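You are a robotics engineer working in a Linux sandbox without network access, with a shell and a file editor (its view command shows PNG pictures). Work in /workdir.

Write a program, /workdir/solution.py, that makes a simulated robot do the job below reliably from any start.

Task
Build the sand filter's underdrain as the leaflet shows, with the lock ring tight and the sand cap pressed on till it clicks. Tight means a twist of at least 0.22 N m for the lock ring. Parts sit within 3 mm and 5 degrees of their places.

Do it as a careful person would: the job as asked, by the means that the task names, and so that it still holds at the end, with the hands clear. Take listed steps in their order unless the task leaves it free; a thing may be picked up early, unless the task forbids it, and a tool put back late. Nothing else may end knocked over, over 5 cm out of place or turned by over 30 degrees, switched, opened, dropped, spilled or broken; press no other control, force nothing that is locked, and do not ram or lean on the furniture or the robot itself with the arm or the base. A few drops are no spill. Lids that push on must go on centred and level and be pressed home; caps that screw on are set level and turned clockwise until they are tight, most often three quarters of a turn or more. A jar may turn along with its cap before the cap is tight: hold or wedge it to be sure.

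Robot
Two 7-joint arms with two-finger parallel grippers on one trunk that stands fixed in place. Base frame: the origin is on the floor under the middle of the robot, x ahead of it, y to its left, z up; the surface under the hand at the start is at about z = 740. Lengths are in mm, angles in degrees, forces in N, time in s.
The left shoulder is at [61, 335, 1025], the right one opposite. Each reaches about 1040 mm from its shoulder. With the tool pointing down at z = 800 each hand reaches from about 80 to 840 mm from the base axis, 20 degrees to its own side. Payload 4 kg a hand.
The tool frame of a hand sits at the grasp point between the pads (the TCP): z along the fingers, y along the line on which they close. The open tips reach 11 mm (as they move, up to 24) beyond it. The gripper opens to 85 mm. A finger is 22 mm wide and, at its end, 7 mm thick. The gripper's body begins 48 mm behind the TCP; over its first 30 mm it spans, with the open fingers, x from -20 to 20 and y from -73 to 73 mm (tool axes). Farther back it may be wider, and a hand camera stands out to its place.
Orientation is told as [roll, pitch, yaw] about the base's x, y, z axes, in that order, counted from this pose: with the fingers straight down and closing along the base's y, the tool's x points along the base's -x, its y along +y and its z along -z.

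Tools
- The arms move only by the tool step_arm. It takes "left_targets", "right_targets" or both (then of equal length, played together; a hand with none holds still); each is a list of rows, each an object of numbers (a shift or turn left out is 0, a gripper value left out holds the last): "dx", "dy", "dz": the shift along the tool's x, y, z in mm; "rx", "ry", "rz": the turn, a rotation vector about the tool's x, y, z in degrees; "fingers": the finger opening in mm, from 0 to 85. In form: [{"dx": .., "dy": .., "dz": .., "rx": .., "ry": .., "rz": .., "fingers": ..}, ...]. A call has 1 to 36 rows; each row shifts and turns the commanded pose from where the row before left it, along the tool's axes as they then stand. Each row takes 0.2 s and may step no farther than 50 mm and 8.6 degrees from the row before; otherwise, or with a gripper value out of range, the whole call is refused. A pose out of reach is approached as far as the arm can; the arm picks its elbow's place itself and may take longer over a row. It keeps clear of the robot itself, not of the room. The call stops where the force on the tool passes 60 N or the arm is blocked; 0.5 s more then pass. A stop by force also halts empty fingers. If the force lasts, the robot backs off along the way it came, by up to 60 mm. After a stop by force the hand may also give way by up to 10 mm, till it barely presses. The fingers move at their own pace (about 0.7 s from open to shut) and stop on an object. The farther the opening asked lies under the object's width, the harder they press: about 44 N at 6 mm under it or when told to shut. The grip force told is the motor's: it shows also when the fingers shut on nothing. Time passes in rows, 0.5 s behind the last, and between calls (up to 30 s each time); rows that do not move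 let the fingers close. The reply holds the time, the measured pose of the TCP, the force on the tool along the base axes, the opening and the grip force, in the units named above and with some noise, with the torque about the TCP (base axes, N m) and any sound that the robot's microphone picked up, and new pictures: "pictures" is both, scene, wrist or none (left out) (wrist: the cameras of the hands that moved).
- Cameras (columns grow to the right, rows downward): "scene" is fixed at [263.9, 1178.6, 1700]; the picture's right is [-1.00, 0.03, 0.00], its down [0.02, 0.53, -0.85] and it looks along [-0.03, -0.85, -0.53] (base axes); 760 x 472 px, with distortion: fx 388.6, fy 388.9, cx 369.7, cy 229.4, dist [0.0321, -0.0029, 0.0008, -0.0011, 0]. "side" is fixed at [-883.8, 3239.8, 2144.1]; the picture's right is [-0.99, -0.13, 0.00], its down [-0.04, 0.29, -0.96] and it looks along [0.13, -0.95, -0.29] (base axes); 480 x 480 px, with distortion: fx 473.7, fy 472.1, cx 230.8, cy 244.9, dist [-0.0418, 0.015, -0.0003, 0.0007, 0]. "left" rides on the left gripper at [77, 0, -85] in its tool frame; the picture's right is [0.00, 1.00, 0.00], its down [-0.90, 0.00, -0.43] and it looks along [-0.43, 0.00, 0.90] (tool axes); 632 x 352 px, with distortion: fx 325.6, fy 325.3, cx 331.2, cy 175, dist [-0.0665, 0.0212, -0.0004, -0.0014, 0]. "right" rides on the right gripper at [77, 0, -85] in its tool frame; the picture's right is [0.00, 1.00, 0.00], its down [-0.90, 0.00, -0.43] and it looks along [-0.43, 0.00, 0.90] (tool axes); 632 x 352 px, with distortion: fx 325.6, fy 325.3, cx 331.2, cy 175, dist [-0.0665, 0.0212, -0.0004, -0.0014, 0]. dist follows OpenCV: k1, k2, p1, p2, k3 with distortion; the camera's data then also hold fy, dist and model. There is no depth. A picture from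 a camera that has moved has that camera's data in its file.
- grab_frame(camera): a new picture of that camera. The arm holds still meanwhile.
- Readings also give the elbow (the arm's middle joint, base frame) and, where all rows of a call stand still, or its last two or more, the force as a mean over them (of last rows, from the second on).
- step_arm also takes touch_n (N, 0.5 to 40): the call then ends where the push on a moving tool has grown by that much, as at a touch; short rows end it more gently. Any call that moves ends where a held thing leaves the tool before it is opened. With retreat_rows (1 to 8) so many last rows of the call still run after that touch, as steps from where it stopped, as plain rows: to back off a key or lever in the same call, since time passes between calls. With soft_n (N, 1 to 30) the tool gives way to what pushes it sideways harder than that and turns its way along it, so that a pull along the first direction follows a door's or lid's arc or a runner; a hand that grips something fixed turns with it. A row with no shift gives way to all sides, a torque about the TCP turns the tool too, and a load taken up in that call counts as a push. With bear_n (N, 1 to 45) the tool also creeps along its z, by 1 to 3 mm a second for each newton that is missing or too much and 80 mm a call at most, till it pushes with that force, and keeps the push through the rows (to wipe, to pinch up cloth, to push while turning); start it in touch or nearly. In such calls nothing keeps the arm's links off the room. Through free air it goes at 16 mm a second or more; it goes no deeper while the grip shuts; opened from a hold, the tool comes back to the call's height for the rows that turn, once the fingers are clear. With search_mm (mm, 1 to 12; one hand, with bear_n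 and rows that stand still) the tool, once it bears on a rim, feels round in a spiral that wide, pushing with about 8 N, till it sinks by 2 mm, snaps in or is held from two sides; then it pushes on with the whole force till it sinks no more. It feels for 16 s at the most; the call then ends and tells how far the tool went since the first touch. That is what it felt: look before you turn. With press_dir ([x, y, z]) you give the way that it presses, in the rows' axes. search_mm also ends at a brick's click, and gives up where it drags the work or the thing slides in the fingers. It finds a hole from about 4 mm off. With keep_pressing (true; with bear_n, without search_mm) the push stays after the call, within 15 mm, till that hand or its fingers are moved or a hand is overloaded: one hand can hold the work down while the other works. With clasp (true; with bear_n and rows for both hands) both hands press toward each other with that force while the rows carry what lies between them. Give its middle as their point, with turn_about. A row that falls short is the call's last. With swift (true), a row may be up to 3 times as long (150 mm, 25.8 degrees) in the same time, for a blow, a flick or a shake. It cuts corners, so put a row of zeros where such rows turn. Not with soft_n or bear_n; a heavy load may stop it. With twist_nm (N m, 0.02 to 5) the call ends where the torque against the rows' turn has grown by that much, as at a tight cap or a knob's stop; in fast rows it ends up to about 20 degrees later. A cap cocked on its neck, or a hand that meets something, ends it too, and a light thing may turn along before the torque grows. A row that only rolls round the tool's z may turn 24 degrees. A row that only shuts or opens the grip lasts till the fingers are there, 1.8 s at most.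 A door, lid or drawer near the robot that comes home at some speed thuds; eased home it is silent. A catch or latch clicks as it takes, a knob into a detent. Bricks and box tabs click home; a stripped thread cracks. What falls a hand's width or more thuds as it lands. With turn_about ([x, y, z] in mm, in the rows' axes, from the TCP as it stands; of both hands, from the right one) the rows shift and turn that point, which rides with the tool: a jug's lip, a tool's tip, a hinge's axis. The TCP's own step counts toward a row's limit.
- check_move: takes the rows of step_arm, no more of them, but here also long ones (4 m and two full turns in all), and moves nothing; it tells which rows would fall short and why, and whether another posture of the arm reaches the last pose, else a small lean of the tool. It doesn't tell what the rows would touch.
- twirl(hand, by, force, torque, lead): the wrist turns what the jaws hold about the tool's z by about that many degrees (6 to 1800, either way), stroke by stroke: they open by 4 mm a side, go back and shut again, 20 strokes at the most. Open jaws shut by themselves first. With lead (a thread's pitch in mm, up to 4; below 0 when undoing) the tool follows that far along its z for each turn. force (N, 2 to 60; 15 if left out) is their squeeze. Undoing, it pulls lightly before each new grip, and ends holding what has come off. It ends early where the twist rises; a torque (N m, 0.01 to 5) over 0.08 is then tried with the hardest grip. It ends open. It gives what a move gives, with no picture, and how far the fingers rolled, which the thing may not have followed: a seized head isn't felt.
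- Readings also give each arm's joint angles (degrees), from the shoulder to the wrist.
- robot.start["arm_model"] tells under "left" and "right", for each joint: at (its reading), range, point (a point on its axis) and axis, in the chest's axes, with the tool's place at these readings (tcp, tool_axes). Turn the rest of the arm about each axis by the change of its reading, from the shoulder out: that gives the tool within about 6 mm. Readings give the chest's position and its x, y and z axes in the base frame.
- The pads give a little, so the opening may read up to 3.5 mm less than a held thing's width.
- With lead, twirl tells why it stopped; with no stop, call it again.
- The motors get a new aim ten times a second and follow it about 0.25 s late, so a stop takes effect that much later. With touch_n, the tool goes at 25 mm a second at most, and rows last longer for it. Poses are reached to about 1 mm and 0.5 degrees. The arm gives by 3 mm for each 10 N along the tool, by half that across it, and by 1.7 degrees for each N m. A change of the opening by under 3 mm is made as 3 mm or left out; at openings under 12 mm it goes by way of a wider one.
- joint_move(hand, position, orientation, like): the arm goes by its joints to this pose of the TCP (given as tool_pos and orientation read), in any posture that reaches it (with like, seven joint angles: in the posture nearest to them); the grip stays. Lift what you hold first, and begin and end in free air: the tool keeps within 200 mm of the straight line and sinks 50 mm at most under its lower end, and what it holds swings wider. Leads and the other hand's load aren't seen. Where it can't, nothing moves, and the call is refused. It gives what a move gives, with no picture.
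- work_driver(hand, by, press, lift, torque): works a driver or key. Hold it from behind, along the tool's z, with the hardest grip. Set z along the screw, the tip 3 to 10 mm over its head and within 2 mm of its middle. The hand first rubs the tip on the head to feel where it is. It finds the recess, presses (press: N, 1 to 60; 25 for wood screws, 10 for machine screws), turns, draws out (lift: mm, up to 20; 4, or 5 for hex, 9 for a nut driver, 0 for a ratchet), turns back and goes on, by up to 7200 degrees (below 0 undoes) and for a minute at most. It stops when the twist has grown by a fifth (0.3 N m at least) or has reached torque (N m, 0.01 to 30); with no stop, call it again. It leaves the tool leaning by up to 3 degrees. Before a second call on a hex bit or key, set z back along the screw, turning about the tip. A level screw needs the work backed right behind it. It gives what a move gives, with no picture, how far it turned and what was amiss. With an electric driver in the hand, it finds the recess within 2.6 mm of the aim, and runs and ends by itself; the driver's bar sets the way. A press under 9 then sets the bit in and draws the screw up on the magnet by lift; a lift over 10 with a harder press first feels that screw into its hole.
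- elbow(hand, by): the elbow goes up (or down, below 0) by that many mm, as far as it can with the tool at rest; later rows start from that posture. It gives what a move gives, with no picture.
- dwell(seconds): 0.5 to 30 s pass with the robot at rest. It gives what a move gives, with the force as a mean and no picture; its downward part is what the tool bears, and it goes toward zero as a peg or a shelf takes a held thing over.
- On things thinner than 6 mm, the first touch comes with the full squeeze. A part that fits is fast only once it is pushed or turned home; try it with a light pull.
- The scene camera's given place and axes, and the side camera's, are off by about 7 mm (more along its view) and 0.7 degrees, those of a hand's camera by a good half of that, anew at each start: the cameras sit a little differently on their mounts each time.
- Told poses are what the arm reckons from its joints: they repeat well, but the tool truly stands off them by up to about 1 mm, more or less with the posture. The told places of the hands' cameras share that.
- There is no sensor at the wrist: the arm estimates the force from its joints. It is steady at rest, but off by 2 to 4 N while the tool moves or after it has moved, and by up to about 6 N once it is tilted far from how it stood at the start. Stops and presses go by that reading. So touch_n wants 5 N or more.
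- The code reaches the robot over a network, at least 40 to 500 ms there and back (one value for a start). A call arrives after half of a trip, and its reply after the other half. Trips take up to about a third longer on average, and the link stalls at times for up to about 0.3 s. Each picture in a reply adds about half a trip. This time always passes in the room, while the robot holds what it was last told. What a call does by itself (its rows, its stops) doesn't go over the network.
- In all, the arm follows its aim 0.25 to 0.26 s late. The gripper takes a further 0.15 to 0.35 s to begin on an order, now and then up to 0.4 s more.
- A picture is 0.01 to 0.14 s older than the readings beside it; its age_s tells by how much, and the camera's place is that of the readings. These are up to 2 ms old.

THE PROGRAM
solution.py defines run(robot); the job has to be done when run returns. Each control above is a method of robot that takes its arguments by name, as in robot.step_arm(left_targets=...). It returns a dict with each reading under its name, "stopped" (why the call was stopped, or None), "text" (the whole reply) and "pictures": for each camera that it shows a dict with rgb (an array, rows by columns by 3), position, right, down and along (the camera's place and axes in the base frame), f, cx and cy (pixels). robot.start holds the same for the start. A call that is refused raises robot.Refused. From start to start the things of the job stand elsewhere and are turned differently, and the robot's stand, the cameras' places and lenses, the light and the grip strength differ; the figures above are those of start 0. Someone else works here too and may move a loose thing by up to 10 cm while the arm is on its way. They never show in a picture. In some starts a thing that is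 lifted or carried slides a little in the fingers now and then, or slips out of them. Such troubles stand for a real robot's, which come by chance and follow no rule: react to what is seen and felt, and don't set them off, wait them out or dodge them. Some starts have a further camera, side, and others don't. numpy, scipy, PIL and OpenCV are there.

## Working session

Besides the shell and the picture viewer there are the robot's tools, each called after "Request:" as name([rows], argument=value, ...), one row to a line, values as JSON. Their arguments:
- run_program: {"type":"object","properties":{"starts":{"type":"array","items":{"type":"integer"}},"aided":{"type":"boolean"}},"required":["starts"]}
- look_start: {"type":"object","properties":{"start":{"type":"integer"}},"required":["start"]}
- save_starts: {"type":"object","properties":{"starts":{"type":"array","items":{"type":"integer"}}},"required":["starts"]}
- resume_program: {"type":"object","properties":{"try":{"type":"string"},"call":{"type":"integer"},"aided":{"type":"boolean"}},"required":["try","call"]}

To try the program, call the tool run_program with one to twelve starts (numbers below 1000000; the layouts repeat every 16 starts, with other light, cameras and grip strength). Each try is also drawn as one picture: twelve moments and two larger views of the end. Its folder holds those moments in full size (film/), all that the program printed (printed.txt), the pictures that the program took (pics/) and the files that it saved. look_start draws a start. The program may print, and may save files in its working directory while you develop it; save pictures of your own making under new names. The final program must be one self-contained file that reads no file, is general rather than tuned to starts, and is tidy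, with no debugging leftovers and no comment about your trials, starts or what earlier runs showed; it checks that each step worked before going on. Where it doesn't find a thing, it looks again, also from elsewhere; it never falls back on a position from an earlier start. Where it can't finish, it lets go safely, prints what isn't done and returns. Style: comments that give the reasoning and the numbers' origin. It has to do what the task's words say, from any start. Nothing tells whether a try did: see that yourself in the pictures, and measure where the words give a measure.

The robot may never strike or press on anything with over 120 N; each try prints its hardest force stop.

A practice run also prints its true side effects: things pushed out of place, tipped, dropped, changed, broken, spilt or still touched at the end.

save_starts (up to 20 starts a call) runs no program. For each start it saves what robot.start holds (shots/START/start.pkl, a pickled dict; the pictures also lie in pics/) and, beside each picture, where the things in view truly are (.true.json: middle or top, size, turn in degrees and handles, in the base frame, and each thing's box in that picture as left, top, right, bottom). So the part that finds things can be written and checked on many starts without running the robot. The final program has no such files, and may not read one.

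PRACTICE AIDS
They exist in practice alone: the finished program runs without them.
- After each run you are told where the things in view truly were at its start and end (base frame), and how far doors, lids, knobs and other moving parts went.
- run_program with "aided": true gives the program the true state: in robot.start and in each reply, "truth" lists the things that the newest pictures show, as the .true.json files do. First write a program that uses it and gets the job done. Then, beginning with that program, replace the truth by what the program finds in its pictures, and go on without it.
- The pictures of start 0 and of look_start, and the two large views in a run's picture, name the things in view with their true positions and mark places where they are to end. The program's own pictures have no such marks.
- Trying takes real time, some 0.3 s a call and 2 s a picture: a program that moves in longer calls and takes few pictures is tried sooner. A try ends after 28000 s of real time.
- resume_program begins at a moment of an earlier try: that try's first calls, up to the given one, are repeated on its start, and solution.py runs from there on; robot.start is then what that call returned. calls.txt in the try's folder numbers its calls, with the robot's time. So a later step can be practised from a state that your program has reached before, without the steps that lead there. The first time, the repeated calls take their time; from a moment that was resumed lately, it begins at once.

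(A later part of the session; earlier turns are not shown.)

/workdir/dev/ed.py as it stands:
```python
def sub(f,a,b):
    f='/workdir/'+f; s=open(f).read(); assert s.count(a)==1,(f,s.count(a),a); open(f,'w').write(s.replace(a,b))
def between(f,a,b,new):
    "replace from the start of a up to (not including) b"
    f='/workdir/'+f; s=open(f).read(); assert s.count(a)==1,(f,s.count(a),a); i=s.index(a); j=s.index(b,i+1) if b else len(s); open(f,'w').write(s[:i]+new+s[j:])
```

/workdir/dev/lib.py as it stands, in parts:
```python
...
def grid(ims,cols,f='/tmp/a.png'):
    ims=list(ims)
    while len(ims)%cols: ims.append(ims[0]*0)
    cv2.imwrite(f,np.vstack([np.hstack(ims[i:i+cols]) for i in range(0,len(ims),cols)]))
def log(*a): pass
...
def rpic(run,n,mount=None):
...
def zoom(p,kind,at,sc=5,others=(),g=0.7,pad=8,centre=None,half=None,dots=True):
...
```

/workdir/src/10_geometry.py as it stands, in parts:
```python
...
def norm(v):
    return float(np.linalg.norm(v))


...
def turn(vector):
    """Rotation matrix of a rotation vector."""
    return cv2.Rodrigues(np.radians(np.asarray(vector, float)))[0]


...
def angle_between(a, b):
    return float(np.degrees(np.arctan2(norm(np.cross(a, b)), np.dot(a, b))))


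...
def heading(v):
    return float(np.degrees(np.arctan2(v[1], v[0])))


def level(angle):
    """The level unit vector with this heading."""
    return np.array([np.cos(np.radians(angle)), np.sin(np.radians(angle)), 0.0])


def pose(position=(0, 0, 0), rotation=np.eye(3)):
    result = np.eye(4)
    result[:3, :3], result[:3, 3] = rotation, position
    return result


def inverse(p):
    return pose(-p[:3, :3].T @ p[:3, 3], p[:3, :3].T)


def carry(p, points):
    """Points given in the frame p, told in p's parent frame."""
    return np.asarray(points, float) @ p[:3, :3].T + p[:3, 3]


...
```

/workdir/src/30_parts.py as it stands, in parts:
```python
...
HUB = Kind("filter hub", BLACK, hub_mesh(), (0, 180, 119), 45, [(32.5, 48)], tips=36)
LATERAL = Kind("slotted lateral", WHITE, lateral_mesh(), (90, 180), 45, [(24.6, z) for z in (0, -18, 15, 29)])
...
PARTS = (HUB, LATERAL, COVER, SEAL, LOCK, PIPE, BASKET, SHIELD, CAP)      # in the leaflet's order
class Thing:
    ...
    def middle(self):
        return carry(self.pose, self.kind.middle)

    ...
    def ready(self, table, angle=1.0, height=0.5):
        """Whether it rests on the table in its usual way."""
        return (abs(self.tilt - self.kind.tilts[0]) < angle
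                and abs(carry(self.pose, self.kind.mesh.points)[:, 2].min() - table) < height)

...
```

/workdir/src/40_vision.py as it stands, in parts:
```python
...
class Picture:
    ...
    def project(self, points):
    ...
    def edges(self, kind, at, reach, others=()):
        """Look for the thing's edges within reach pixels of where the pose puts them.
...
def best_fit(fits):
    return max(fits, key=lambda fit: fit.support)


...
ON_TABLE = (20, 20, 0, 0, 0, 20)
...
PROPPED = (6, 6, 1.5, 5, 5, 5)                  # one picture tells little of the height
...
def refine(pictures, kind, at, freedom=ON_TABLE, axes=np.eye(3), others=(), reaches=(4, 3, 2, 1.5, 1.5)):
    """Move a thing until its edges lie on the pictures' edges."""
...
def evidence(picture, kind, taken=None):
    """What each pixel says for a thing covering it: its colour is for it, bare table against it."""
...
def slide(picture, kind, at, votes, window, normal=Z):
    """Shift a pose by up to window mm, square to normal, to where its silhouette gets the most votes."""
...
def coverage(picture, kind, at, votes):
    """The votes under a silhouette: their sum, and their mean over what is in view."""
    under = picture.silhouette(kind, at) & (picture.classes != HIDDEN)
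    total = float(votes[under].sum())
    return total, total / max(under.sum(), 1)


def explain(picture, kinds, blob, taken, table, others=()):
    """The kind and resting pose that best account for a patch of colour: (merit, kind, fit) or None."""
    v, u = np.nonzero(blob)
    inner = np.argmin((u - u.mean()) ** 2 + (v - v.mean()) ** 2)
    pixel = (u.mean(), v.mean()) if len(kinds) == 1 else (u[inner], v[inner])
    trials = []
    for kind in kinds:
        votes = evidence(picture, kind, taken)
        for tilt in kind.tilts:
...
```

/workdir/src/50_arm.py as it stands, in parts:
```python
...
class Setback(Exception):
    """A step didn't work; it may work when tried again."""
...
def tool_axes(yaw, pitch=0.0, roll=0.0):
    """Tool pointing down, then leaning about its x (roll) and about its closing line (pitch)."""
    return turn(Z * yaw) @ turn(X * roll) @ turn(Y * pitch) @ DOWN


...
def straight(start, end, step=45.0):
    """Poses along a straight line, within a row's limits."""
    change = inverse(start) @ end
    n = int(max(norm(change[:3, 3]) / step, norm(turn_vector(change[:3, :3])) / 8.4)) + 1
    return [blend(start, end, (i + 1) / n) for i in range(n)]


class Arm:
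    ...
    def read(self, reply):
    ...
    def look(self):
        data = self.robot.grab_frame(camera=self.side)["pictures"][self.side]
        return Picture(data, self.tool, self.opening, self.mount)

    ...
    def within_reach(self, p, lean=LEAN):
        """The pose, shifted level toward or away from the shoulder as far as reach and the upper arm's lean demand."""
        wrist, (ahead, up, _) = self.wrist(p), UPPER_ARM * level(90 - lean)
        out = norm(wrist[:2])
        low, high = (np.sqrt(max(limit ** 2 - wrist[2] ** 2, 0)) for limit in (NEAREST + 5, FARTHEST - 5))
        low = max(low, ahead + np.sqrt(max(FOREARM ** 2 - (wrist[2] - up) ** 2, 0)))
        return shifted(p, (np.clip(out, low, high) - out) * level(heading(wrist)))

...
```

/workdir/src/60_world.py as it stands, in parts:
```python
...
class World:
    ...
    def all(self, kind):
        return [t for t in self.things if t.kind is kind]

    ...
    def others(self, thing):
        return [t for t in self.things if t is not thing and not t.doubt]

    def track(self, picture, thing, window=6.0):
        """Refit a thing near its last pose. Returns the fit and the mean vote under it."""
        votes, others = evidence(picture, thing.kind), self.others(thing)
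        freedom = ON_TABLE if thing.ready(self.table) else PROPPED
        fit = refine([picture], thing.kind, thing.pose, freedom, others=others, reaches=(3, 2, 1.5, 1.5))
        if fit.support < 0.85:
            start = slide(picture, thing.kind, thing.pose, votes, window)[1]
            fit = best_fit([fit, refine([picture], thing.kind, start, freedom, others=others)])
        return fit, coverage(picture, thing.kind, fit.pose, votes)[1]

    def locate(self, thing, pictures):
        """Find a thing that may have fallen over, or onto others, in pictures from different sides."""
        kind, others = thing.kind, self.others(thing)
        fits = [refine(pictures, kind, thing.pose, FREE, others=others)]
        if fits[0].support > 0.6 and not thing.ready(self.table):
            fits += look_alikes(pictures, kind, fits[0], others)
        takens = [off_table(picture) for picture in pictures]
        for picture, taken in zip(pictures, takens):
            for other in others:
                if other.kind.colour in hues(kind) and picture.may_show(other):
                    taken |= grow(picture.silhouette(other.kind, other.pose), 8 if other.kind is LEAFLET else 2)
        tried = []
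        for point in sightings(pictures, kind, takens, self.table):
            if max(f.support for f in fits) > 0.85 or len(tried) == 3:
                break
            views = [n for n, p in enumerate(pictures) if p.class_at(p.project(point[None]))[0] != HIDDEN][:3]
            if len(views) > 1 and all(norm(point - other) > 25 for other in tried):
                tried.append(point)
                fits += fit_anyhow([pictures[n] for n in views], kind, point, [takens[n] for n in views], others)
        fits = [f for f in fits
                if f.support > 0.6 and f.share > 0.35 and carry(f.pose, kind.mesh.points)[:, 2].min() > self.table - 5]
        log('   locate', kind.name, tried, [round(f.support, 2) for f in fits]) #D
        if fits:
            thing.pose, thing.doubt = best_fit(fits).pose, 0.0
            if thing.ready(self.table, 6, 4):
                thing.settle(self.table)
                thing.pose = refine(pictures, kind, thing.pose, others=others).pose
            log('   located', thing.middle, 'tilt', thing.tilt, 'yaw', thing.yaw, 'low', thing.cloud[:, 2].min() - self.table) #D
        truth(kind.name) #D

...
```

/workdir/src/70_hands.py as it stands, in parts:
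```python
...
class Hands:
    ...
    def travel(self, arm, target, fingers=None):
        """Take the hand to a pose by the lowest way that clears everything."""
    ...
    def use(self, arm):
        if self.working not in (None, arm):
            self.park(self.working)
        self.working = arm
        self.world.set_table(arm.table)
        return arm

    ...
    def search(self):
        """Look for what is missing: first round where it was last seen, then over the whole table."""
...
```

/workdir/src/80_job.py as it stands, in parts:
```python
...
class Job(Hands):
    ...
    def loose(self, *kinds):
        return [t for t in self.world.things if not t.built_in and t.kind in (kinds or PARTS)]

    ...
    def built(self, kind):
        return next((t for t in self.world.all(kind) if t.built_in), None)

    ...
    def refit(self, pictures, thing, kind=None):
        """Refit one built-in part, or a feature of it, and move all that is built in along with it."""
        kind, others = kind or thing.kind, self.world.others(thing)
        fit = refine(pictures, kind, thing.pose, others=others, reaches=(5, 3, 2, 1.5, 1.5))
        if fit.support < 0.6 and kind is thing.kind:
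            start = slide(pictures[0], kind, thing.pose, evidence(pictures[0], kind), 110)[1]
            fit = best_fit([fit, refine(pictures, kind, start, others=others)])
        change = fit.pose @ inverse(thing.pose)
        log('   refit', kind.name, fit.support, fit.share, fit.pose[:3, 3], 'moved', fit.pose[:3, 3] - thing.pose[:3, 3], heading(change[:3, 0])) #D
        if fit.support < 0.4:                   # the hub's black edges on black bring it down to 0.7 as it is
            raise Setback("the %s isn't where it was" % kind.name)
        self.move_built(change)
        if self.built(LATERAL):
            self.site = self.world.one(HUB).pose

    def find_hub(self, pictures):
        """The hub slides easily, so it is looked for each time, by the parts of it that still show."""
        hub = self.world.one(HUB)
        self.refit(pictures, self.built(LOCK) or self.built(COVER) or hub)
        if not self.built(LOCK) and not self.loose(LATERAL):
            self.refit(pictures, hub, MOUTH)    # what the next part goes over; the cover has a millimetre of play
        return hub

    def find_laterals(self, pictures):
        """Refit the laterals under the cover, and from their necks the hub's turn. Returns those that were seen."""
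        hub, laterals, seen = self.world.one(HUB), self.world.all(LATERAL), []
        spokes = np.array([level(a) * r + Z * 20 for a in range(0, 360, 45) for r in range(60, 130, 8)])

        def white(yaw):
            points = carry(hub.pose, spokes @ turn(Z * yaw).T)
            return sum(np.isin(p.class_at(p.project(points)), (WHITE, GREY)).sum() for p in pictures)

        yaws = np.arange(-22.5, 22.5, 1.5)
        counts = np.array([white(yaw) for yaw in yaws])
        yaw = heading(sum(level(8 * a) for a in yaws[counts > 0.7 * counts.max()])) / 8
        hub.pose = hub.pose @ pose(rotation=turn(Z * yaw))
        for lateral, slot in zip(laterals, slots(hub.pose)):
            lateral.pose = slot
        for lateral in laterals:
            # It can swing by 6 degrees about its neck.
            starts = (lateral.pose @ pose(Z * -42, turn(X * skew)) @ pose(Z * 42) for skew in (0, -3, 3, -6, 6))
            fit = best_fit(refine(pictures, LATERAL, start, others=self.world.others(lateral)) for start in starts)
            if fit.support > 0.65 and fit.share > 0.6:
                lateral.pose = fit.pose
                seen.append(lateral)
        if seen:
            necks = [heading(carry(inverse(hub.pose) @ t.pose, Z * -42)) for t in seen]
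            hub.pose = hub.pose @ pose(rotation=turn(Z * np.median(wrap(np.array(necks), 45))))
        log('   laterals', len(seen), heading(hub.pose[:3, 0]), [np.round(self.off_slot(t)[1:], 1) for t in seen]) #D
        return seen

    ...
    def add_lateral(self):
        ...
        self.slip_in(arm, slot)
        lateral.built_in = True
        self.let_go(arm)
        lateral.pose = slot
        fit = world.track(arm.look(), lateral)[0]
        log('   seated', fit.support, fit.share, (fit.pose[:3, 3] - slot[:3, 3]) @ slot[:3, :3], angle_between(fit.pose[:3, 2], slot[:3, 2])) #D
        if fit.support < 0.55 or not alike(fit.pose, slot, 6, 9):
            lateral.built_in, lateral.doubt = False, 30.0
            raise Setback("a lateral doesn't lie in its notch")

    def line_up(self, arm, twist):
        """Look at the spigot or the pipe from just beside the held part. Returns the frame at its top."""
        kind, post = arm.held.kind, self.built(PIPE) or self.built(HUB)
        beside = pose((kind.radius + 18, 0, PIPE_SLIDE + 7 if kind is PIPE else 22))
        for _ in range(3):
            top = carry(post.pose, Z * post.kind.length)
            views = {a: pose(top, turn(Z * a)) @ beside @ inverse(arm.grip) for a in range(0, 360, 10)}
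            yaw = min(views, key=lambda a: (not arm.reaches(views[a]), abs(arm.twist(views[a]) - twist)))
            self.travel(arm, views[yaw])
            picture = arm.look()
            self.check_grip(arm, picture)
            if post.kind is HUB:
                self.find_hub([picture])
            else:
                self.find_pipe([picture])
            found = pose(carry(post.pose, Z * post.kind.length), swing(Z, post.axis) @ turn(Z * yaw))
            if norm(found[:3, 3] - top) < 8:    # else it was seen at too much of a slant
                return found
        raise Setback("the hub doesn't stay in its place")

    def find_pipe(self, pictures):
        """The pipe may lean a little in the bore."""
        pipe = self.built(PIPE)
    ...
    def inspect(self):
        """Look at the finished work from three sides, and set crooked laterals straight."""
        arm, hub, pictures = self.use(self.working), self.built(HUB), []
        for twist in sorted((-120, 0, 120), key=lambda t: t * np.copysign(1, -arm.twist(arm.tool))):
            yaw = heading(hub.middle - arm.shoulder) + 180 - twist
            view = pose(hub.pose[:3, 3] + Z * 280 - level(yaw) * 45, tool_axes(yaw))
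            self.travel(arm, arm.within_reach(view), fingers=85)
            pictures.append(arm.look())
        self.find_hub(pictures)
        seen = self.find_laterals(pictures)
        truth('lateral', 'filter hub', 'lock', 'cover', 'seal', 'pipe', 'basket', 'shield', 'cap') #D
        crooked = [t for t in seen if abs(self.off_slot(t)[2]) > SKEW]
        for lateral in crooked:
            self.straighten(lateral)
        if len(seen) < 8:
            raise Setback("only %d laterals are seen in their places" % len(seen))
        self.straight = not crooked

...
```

```bash
cd /workdir && export OMP_NUM_THREADS=1 OPENBLAS_NUM_THREADS=1 && python3 - <<'E'
import sys,re; sys.path.insert(0,'dev')
from ed import *
J='src/80_job.py'
sub('src/40_vision.py',"def explain(picture,",'''def right_way_round(pictures, fit, freedom, others):
    """This fit of a lateral, or a better one end for end. Its two octagons fit both ways, and only the knob tells."""
    votes = [evidence(picture, LATERAL) for picture in pictures]
    turned = fit.pose @ pose(Z * 11.6, turn(X * 180))
    starts = turned, max((slide(p, LATERAL, turned, v, 12) for p, v in zip(pictures, votes)), key=lambda s: s[0])[1]
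    fits = [fit] + [refine(pictures, LATERAL, start, freedom, others=others) for start in starts]
    return max(fits, key=lambda f: f.support + np.mean([coverage(p, LATERAL, f.pose, v)[1] for p, v in zip(pictures, votes)]))


def explain(picture,''')
sub('src/60_world.py',"""others=others)])
        return fit, coverage""","""others=others)])
        if thing.kind is LATERAL and fit.share > 0.9:
            fit = right_way_round([picture], fit, freedom, others)
        return fit, coverage""")
sub('src/60_world.py',"def track(self, picture, thing, window=6.0):","def track(self, picture, thing, window=12.0):")
E
cat > /tmp/rv2.py <<'E'
exec(open('dev/lib.py').read())
REV=pose(Z*11.6,turn(X*180)); rng=np.random.default_rng(0)
import collections; C=collections.Counter(); t0=time.time()
for f in sorted(glob.glob('runs/03[0-4]*/log.txt')):
    run=f.split('/')[1]; L=open(f).read().split('\n')
    for i,l in enumerate(L):
        m0=re.search(r'PICK slotted lateral \[\s*(\S+)\s+(\S+)\s+(\S+?)\s*\]',l)
        m=m0 and [x for x in (re.search(r'pic (\d+)',x) for x in L[i+1:i+6]) if x]
        if m:
            n=int(m[0].group(1)); p,w=rpic(run,n); at=np.array([float(x) for x in m0.groups()])
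            t=min(w.all(LATERAL),key=lambda t:norm(t.middle-at)); base=t.pose
            if not t.ready(w.table): continue
            fit,v=w.track(p,t)
            if fit.support<0.75: C['gone']+=1; continue
            same=angle_between(fit.pose[:3,2],base[:3,2])<90; C['kept' if same else 'FLIPPED']+=1
            if not same or norm(fit.pose[:3,3]-base[:3,3])>5: print(run,n,same,round(fit.support,2),fit.pose[:3,3]-base[:3,3])
            for name,start in (('rev',fit.pose@REV@pose(Z*rng.uniform(-8,8))),('slid',fit.pose@pose(Z*rng.choice([-9,9])))):
                t.pose=start; g,v=w.track(p,t); ok=norm(g.pose[:3,3]-fit.pose[:3,3])<1.5 and angle_between(g.pose[:3,2],fit.pose[:3,2])<3
                C[name,ok]+=1
                if not ok: print(' ',name,run,n,round(g.support,2),round(g.share,2),round(angle_between(g.pose[:3,2],fit.pose[:3,2])),round(norm(g.pose[:3,3]-fit.pose[:3,3]),1))
print(C,time.time()-t0)
E
python3 /tmp/rv2.py
```

```text
  slid 030_start10 35 0.8 1.0 180 11.9
  slid 030_start10 55 0.81 1.0 180 11.9
  slid 030_start10 67 0.78 1.0 180 11.6
  slid 030_start11 39 0.8 1.0 180 11.7
030_start8 51 True 0.98 [ -3.92 -11.46   0.  ]
  slid 030_start9 37 0.78 1.0 180 11.7
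  slid 030_start9 41 0.77 1.0 180 11.7
  slid 030_start9 45 0.77 1.0 180 11.6
  slid 031_start12 41 0.77 1.0 180 11.7
  slid 032_start100 39 0.74 1.0 180 10.4
032_start100 47 True 0.99 [-1.86  8.73  0.  ]
  slid 032_start103 52 0.66 1.0 0 1.7
  slid 032_start98 63 0.66 1.0 0 1.7
034_start104 47 True 0.94 [ 1.79 -4.8   0.  ]
034_start104 55 True 0.93 [ 0.09 -5.69  0.  ]
  slid 034_start105 51 0.79 1.0 180 11.3
  slid 034_start106 43 0.75 1.0 180 11.7
  slid 034_start107 55 0.73 1.0 180 10.9
  slid 034_start109 61 0.76 1.0 180 11.8
  slid 034_start111 33 0.8 1.0 180 12.1
  rev 034_start111 66 0.64 0.86 180 18.1
Counter({'kept': 291, ('rev', True): 290, ('slid', True): 275, ('slid', False): 16, ('rev', False): 1, 'gone': 1}) 57.514103412628174
```

```bash
cd /workdir && export OMP_NUM_THREADS=1 OPENBLAS_NUM_THREADS=1 && python3 - <<'E'
exec(open('dev/lib.py').read())
ims=[]
for run,n in (('030_start10',35),('034_start115',39),('034_start106',43)):
    p,w=rpic(run,n); t=min(w.all(LATERAL),key=lambda t:norm(p.project(t.middle[None])[0]-(331,150)))
    f=refine([p],LATERAL,t.pose,others=w.others(t)); print(f.support)
    v=evidence(p,LATERAL)
    for s in (-9,9):
        st=slide(p,LATERAL,f.pose@pose(Z*s),v,12)[1]; g=refine([p],LATERAL,st,others=w.others(t)); a=refine([p],LATERAL,f.pose@pose(Z*s),others=w.others(t),reaches=(3,2,1.5,1.5))
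        print('  ',s,'direct',round(a.support,2),carry(inverse(f.pose),a.pose[:3,3]),'slide',carry(inverse(f.pose),st[:3,3]),round(g.support,2),carry(inverse(f.pose),g.pose[:3,3]))
    im=zoom(p,LATERAL,f.pose,4,half=110); ims.append(im[:,260:620])
grid(ims,3)
E
```

```text
0.9073983836222501
   -9 direct 0.53 [ 0.   -0.01 -8.97] slide [0.   0.01 1.85] 0.69 [ 0.   -0.    1.14]
   9 direct 0.61 [ 0.   -0.01  9.29] slide [ 0.   -0.01 -1.13] 0.91 [ 0.   -0.   -0.04]
0.8291036368693578
   -9 direct 0.55 [ 0.    0.01 -8.99] slide [ 0.   -0.22  1.51] 0.83 [0.   0.   0.03]
   9 direct 0.57 [0.   0.06 9.09] slide [ 0.   -0.34 -0.76] 0.83 [ 0.    0.   -0.01]
0.8632139072379824
   -9 direct 0.47 [ 0.    0.01 -8.46] slide [ 0.   -0.02  1.69] 0.87 [ 0.   -0.    0.14]
   9 direct 0.54 [0.   0.03 8.99] slide [ 0.    0.02 -0.99] 0.86 [ 0.    0.   -0.01]
```

View /tmp/a.png

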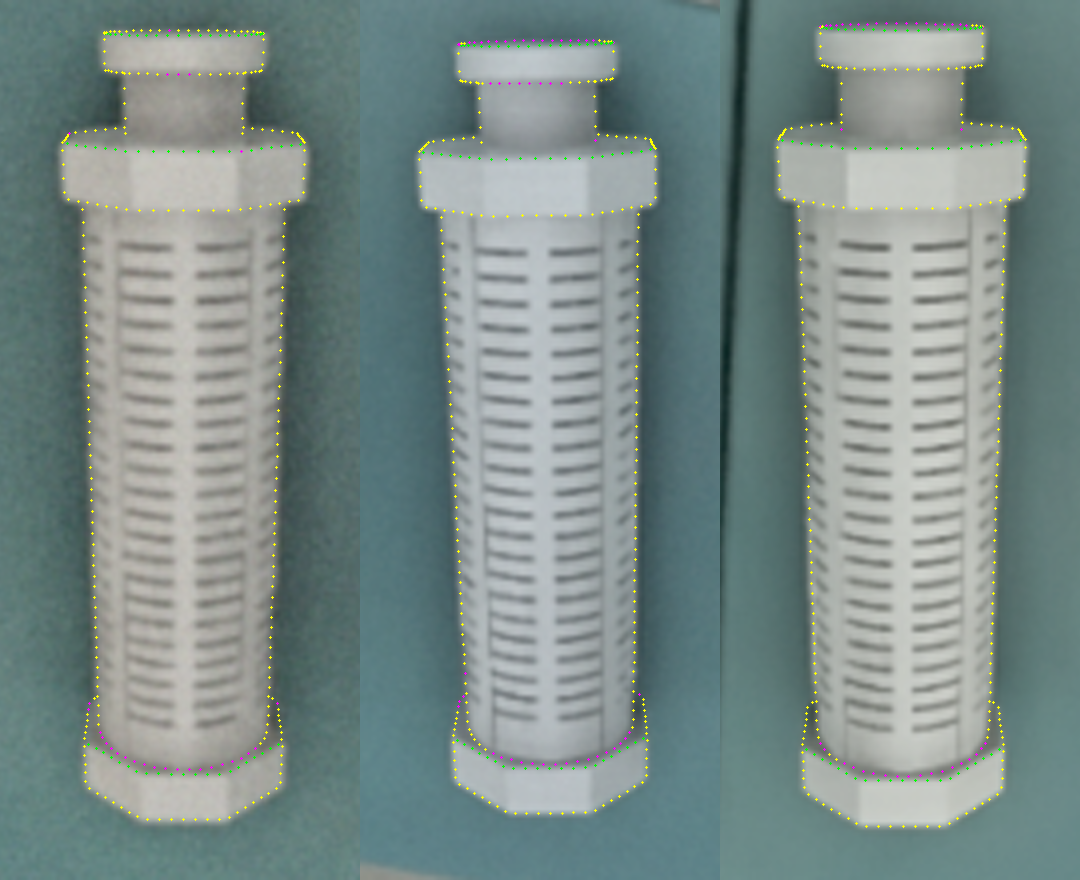

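```bash
cd /workdir && export OMP_NUM_THREADS=1 OPENBLAS_NUM_THREADS=1 && python3 - <<'E'
import sys,re; sys.path.insert(0,'dev')
from ed import *
between('src/40_vision.py',"def right_way_round(","def explain(picture,",'''def refind(pictures, kind, at, window, freedom=ON_TABLE, others=()):
    """Fit a thing that may lie up to window mm off this pose. Its silhouette changes with its place, so it is slid twice."""
    picture = max(pictures, key=lambda p: p.edges(kind, at, 1).share)
    votes = evidence(picture, kind)
    for reach in (window, 4):
        at = slide(picture, kind, at, votes, reach)[1]
    return refine(pictures, kind, at, freedom, others=others)


def right_way_round(pictures, fit, freedom, others):
    """This fit of a lateral, or a better one end for end. Its two octagons fit both ways, and only the knob tells."""
    turned = fit.pose @ pose(Z * 11.6, turn(X * 180))
    fits = fit, refine(pictures, LATERAL, turned, freedom, others=others), refind(pictures, LATERAL, turned, 12, freedom, others)
    return max(fits, key=lambda f: f.support + np.mean([coverage(p, LATERAL, f.pose, evidence(p, LATERAL))[1] for p in pictures]))


''')
between('src/60_world.py',"    def track(self, picture","    def locate(self",'''    def track(self, picture, thing, window=12.0):
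        """Refit a thing near its last pose. Returns the fit and the mean vote under it."""
        kind, others = thing.kind, self.others(thing)
        freedom = ON_TABLE if thing.ready(self.table) else PROPPED
        fit = refine([picture], kind, thing.pose, freedom, others=others, reaches=(3, 2, 1.5, 1.5))
        if fit.support < 0.85:
            fit = best_fit([fit, refind([picture], kind, thing.pose, window, freedom, others)])
        if kind is LATERAL and fit.share > 0.9:
            fit = right_way_round([picture], fit, freedom, others)
        return fit, coverage(picture, kind, fit.pose, evidence(picture, kind))[1]

''')
sub('src/80_job.py',"""            start = slide(pictures[0], kind, thing.pose, evidence(pictures[0], kind), 110)[1]
            fit = best_fit([fit, refine(pictures, kind, start, others=others)])""","""            fit = best_fit([fit, refind(pictures, kind, thing.pose, 110, others=others)])""")
E
python3 /tmp/rv2.py
```

```text
030_start8 51 True 0.98 [ -3.92 -11.46   0.  ]
032_start100 47 True 0.99 [-1.85  8.7   0.  ]
034_start104 47 True 0.95 [ 1.79 -4.79  0.  ]
034_start104 55 True 0.93 [ 0.09 -5.69  0.  ]
  rev 034_start111 66 0.64 0.86 180 18.1
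Counter({'kept': 291, ('slid', True): 291, ('rev', True): 290, ('rev', False): 1, 'gone': 1}) 57.385786056518555
```

```bash
cd /workdir && export OMP_NUM_THREADS=1 OPENBLAS_NUM_THREADS=1 && python3 - <<'E'
import sys,re; sys.path.insert(0,'dev')
from ed import *
J='src/80_job.py'
sub('src/60_world.py',"kind is LATERAL and fit.share > 0.9:","kind is LATERAL and fit.share > 0.8:")
sub(J,'"""Refit the laterals under the cover, and from their necks the hub\'s turn. Returns those that were seen."""','"""Refit the laterals round the hub, and from their necks its turn. Returns those that were seen in a notch."""')
sub(J,"""            fit = best_fit(refine(pictures, LATERAL, start, others=self.world.others(lateral)) for start in starts)
            if fit.support > 0.65 and fit.share > 0.6:
""","""            others = self.world.others(lateral)
            fit = best_fit(refine(pictures, LATERAL, start, others=others) for start in starts)
            if fit.support > 0.65 and fit.share > 0.6 and right_way_round(pictures, fit, ON_TABLE, others) is fit:
""")
sub(J,"""            raise Setback("a lateral doesn't lie in its notch")
""","""            raise Setback("a lateral doesn't lie in its notch")
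        return None if self.loose(LATERAL) else self.check_star()

    def look_at_work(self):
        \"\"\"Pictures of the work from three sides.\"\"\"
        arm, hub, pictures = self.use(self.working), self.built(HUB), []
        for twist in sorted((-120, 0, 120), key=lambda t: t * np.copysign(1, -arm.twist(arm.tool))):
            yaw = heading(hub.middle - arm.shoulder) + 180 - twist
            view = pose(hub.pose[:3, 3] + Z * 280 - level(yaw) * 45, tool_axes(yaw))
            self.travel(arm, arm.within_reach(view), fingers=85)
            pictures.append(arm.look())
        return pictures

    def check_star(self):
        \"\"\"The cover will lock the laterals in, so all of them are looked at once more before it goes on.\"\"\"
        pictures = self.look_at_work()
        self.refit(pictures, self.built(HUB))
        seen = self.find_laterals(pictures)
        for lateral in self.world.all(LATERAL):
            if lateral not in seen:
                lateral.built_in, lateral.doubt = False, 30.0
        if len(seen) < 8:
            raise Setback("only %d laterals are seen in their notches" % len(seen))
""")
between(J,'''        """Look at the finished work from three sides, and set crooked laterals straight."""''',"        self.find_hub(pictures)\n        seen",'''        """Look at the finished work, and set crooked laterals straight."""
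        pictures = self.look_at_work()
''')
E
cat > /tmp/fl.py <<'E'
exec(open('dev/lib.py').read())
def log(*a): pass
for f in sorted(glob.glob('runs/03[0-4]*/log.txt')):
    run=f.split('/')[1]; ns=[int(x) for x in re.findall(r'pic (\d+)',open(f).read())][-3:]
    P=[rpic(run,n) for n in ns]; w=P[-1][1]
    if not all(t.built_in for t in w.things if t.kind in PARTS): continue
    pics=[p for p,_ in P]; out=[]
    for t in w.all(LATERAL):
        o=w.others(t); fit=best_fit(refine(pics,LATERAL,t.pose@pose(Z*-42,turn(X*s))@pose(Z*42),others=o) for s in (0,-3,3))
        m=lambda f:f.support+np.mean([coverage(p,LATERAL,f.pose,evidence(p,LATERAL))[1] for p in pics])
        turned=fit.pose@pose(Z*11.6,turn(X*180)); r=[refine(pics,LATERAL,turned,others=o),refind(pics,LATERAL,turned,12,ON_TABLE,o)]
        out.append((fit.support,m(fit)-max(map(m,r))))
    print(run,np.min(out,0))
E
python3 /tmp/fl.py
```

```text
030_start10 [0.92 0.16]
030_start11 [0.92 0.18]
030_start8 [0.9  0.15]
030_start9 [0.95 0.14]
031_start12 [0.93 0.07]
031_start13 [0.92 0.13]
031_start14 [0.92 0.12]
031_start15 [0.92 0.12]
032_start100 [0.89 0.19]
032_start101 [0.94 0.15]
032_start102 [0.92 0.15]
032_start103 [0.91 0.17]
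032_start96 [0.94 0.15]
032_start97 [0.93 0.13]
032_start99 [0.94 0.13]
033_start98 [0.91 0.19]
034_start104 [0.92 0.18]
034_start105 [0.92 0.16]
034_start106 [0.9  0.15]
034_start107 [0.91 0.19]
034_start108 [0.94 0.15]
034_start109 [0.92 0.12]
034_start110 [0.9  0.11]
034_start111 [0.93 0.18]
034_start112 [0.94 0.16]
034_start113 [0.94 0.19]
034_start115 [0.94 0.13]
```

```bash
cd /workdir && export OMP_NUM_THREADS=1 OPENBLAS_NUM_THREADS=1 && cat dev/final.sh dev/build.sh && ls runs | tail -5 && wc -l src/*.py solution.py
```

```text
#!/bin/bash
# final.sh -> solution.py without the dev lines
cd /workdir; cat src/*.py | grep -v '#D *$' > solution.py; python3 -c "import solution" && wc -l solution.py
#!/bin/bash
# build.sh [main file]  -> dev build with logging
cd /workdir; cat src/*.py dev/debug.py ${1:-/dev/null} > solution.py; python3 -c "import solution" && rm -f log.txt && wc -l solution.py
042_start207
042_start208
042_start209
042_start210
042_start211
   107 src/10_geometry.py
    94 src/20_mesh.py
   134 src/30_parts.py
   404 src/40_vision.py
   251 src/50_arm.py
   216 src/60_world.py
    73 src/65_grasps.py
   329 src/70_hands.py
   704 src/80_job.py
  2240 solution.py
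  4552 total
```

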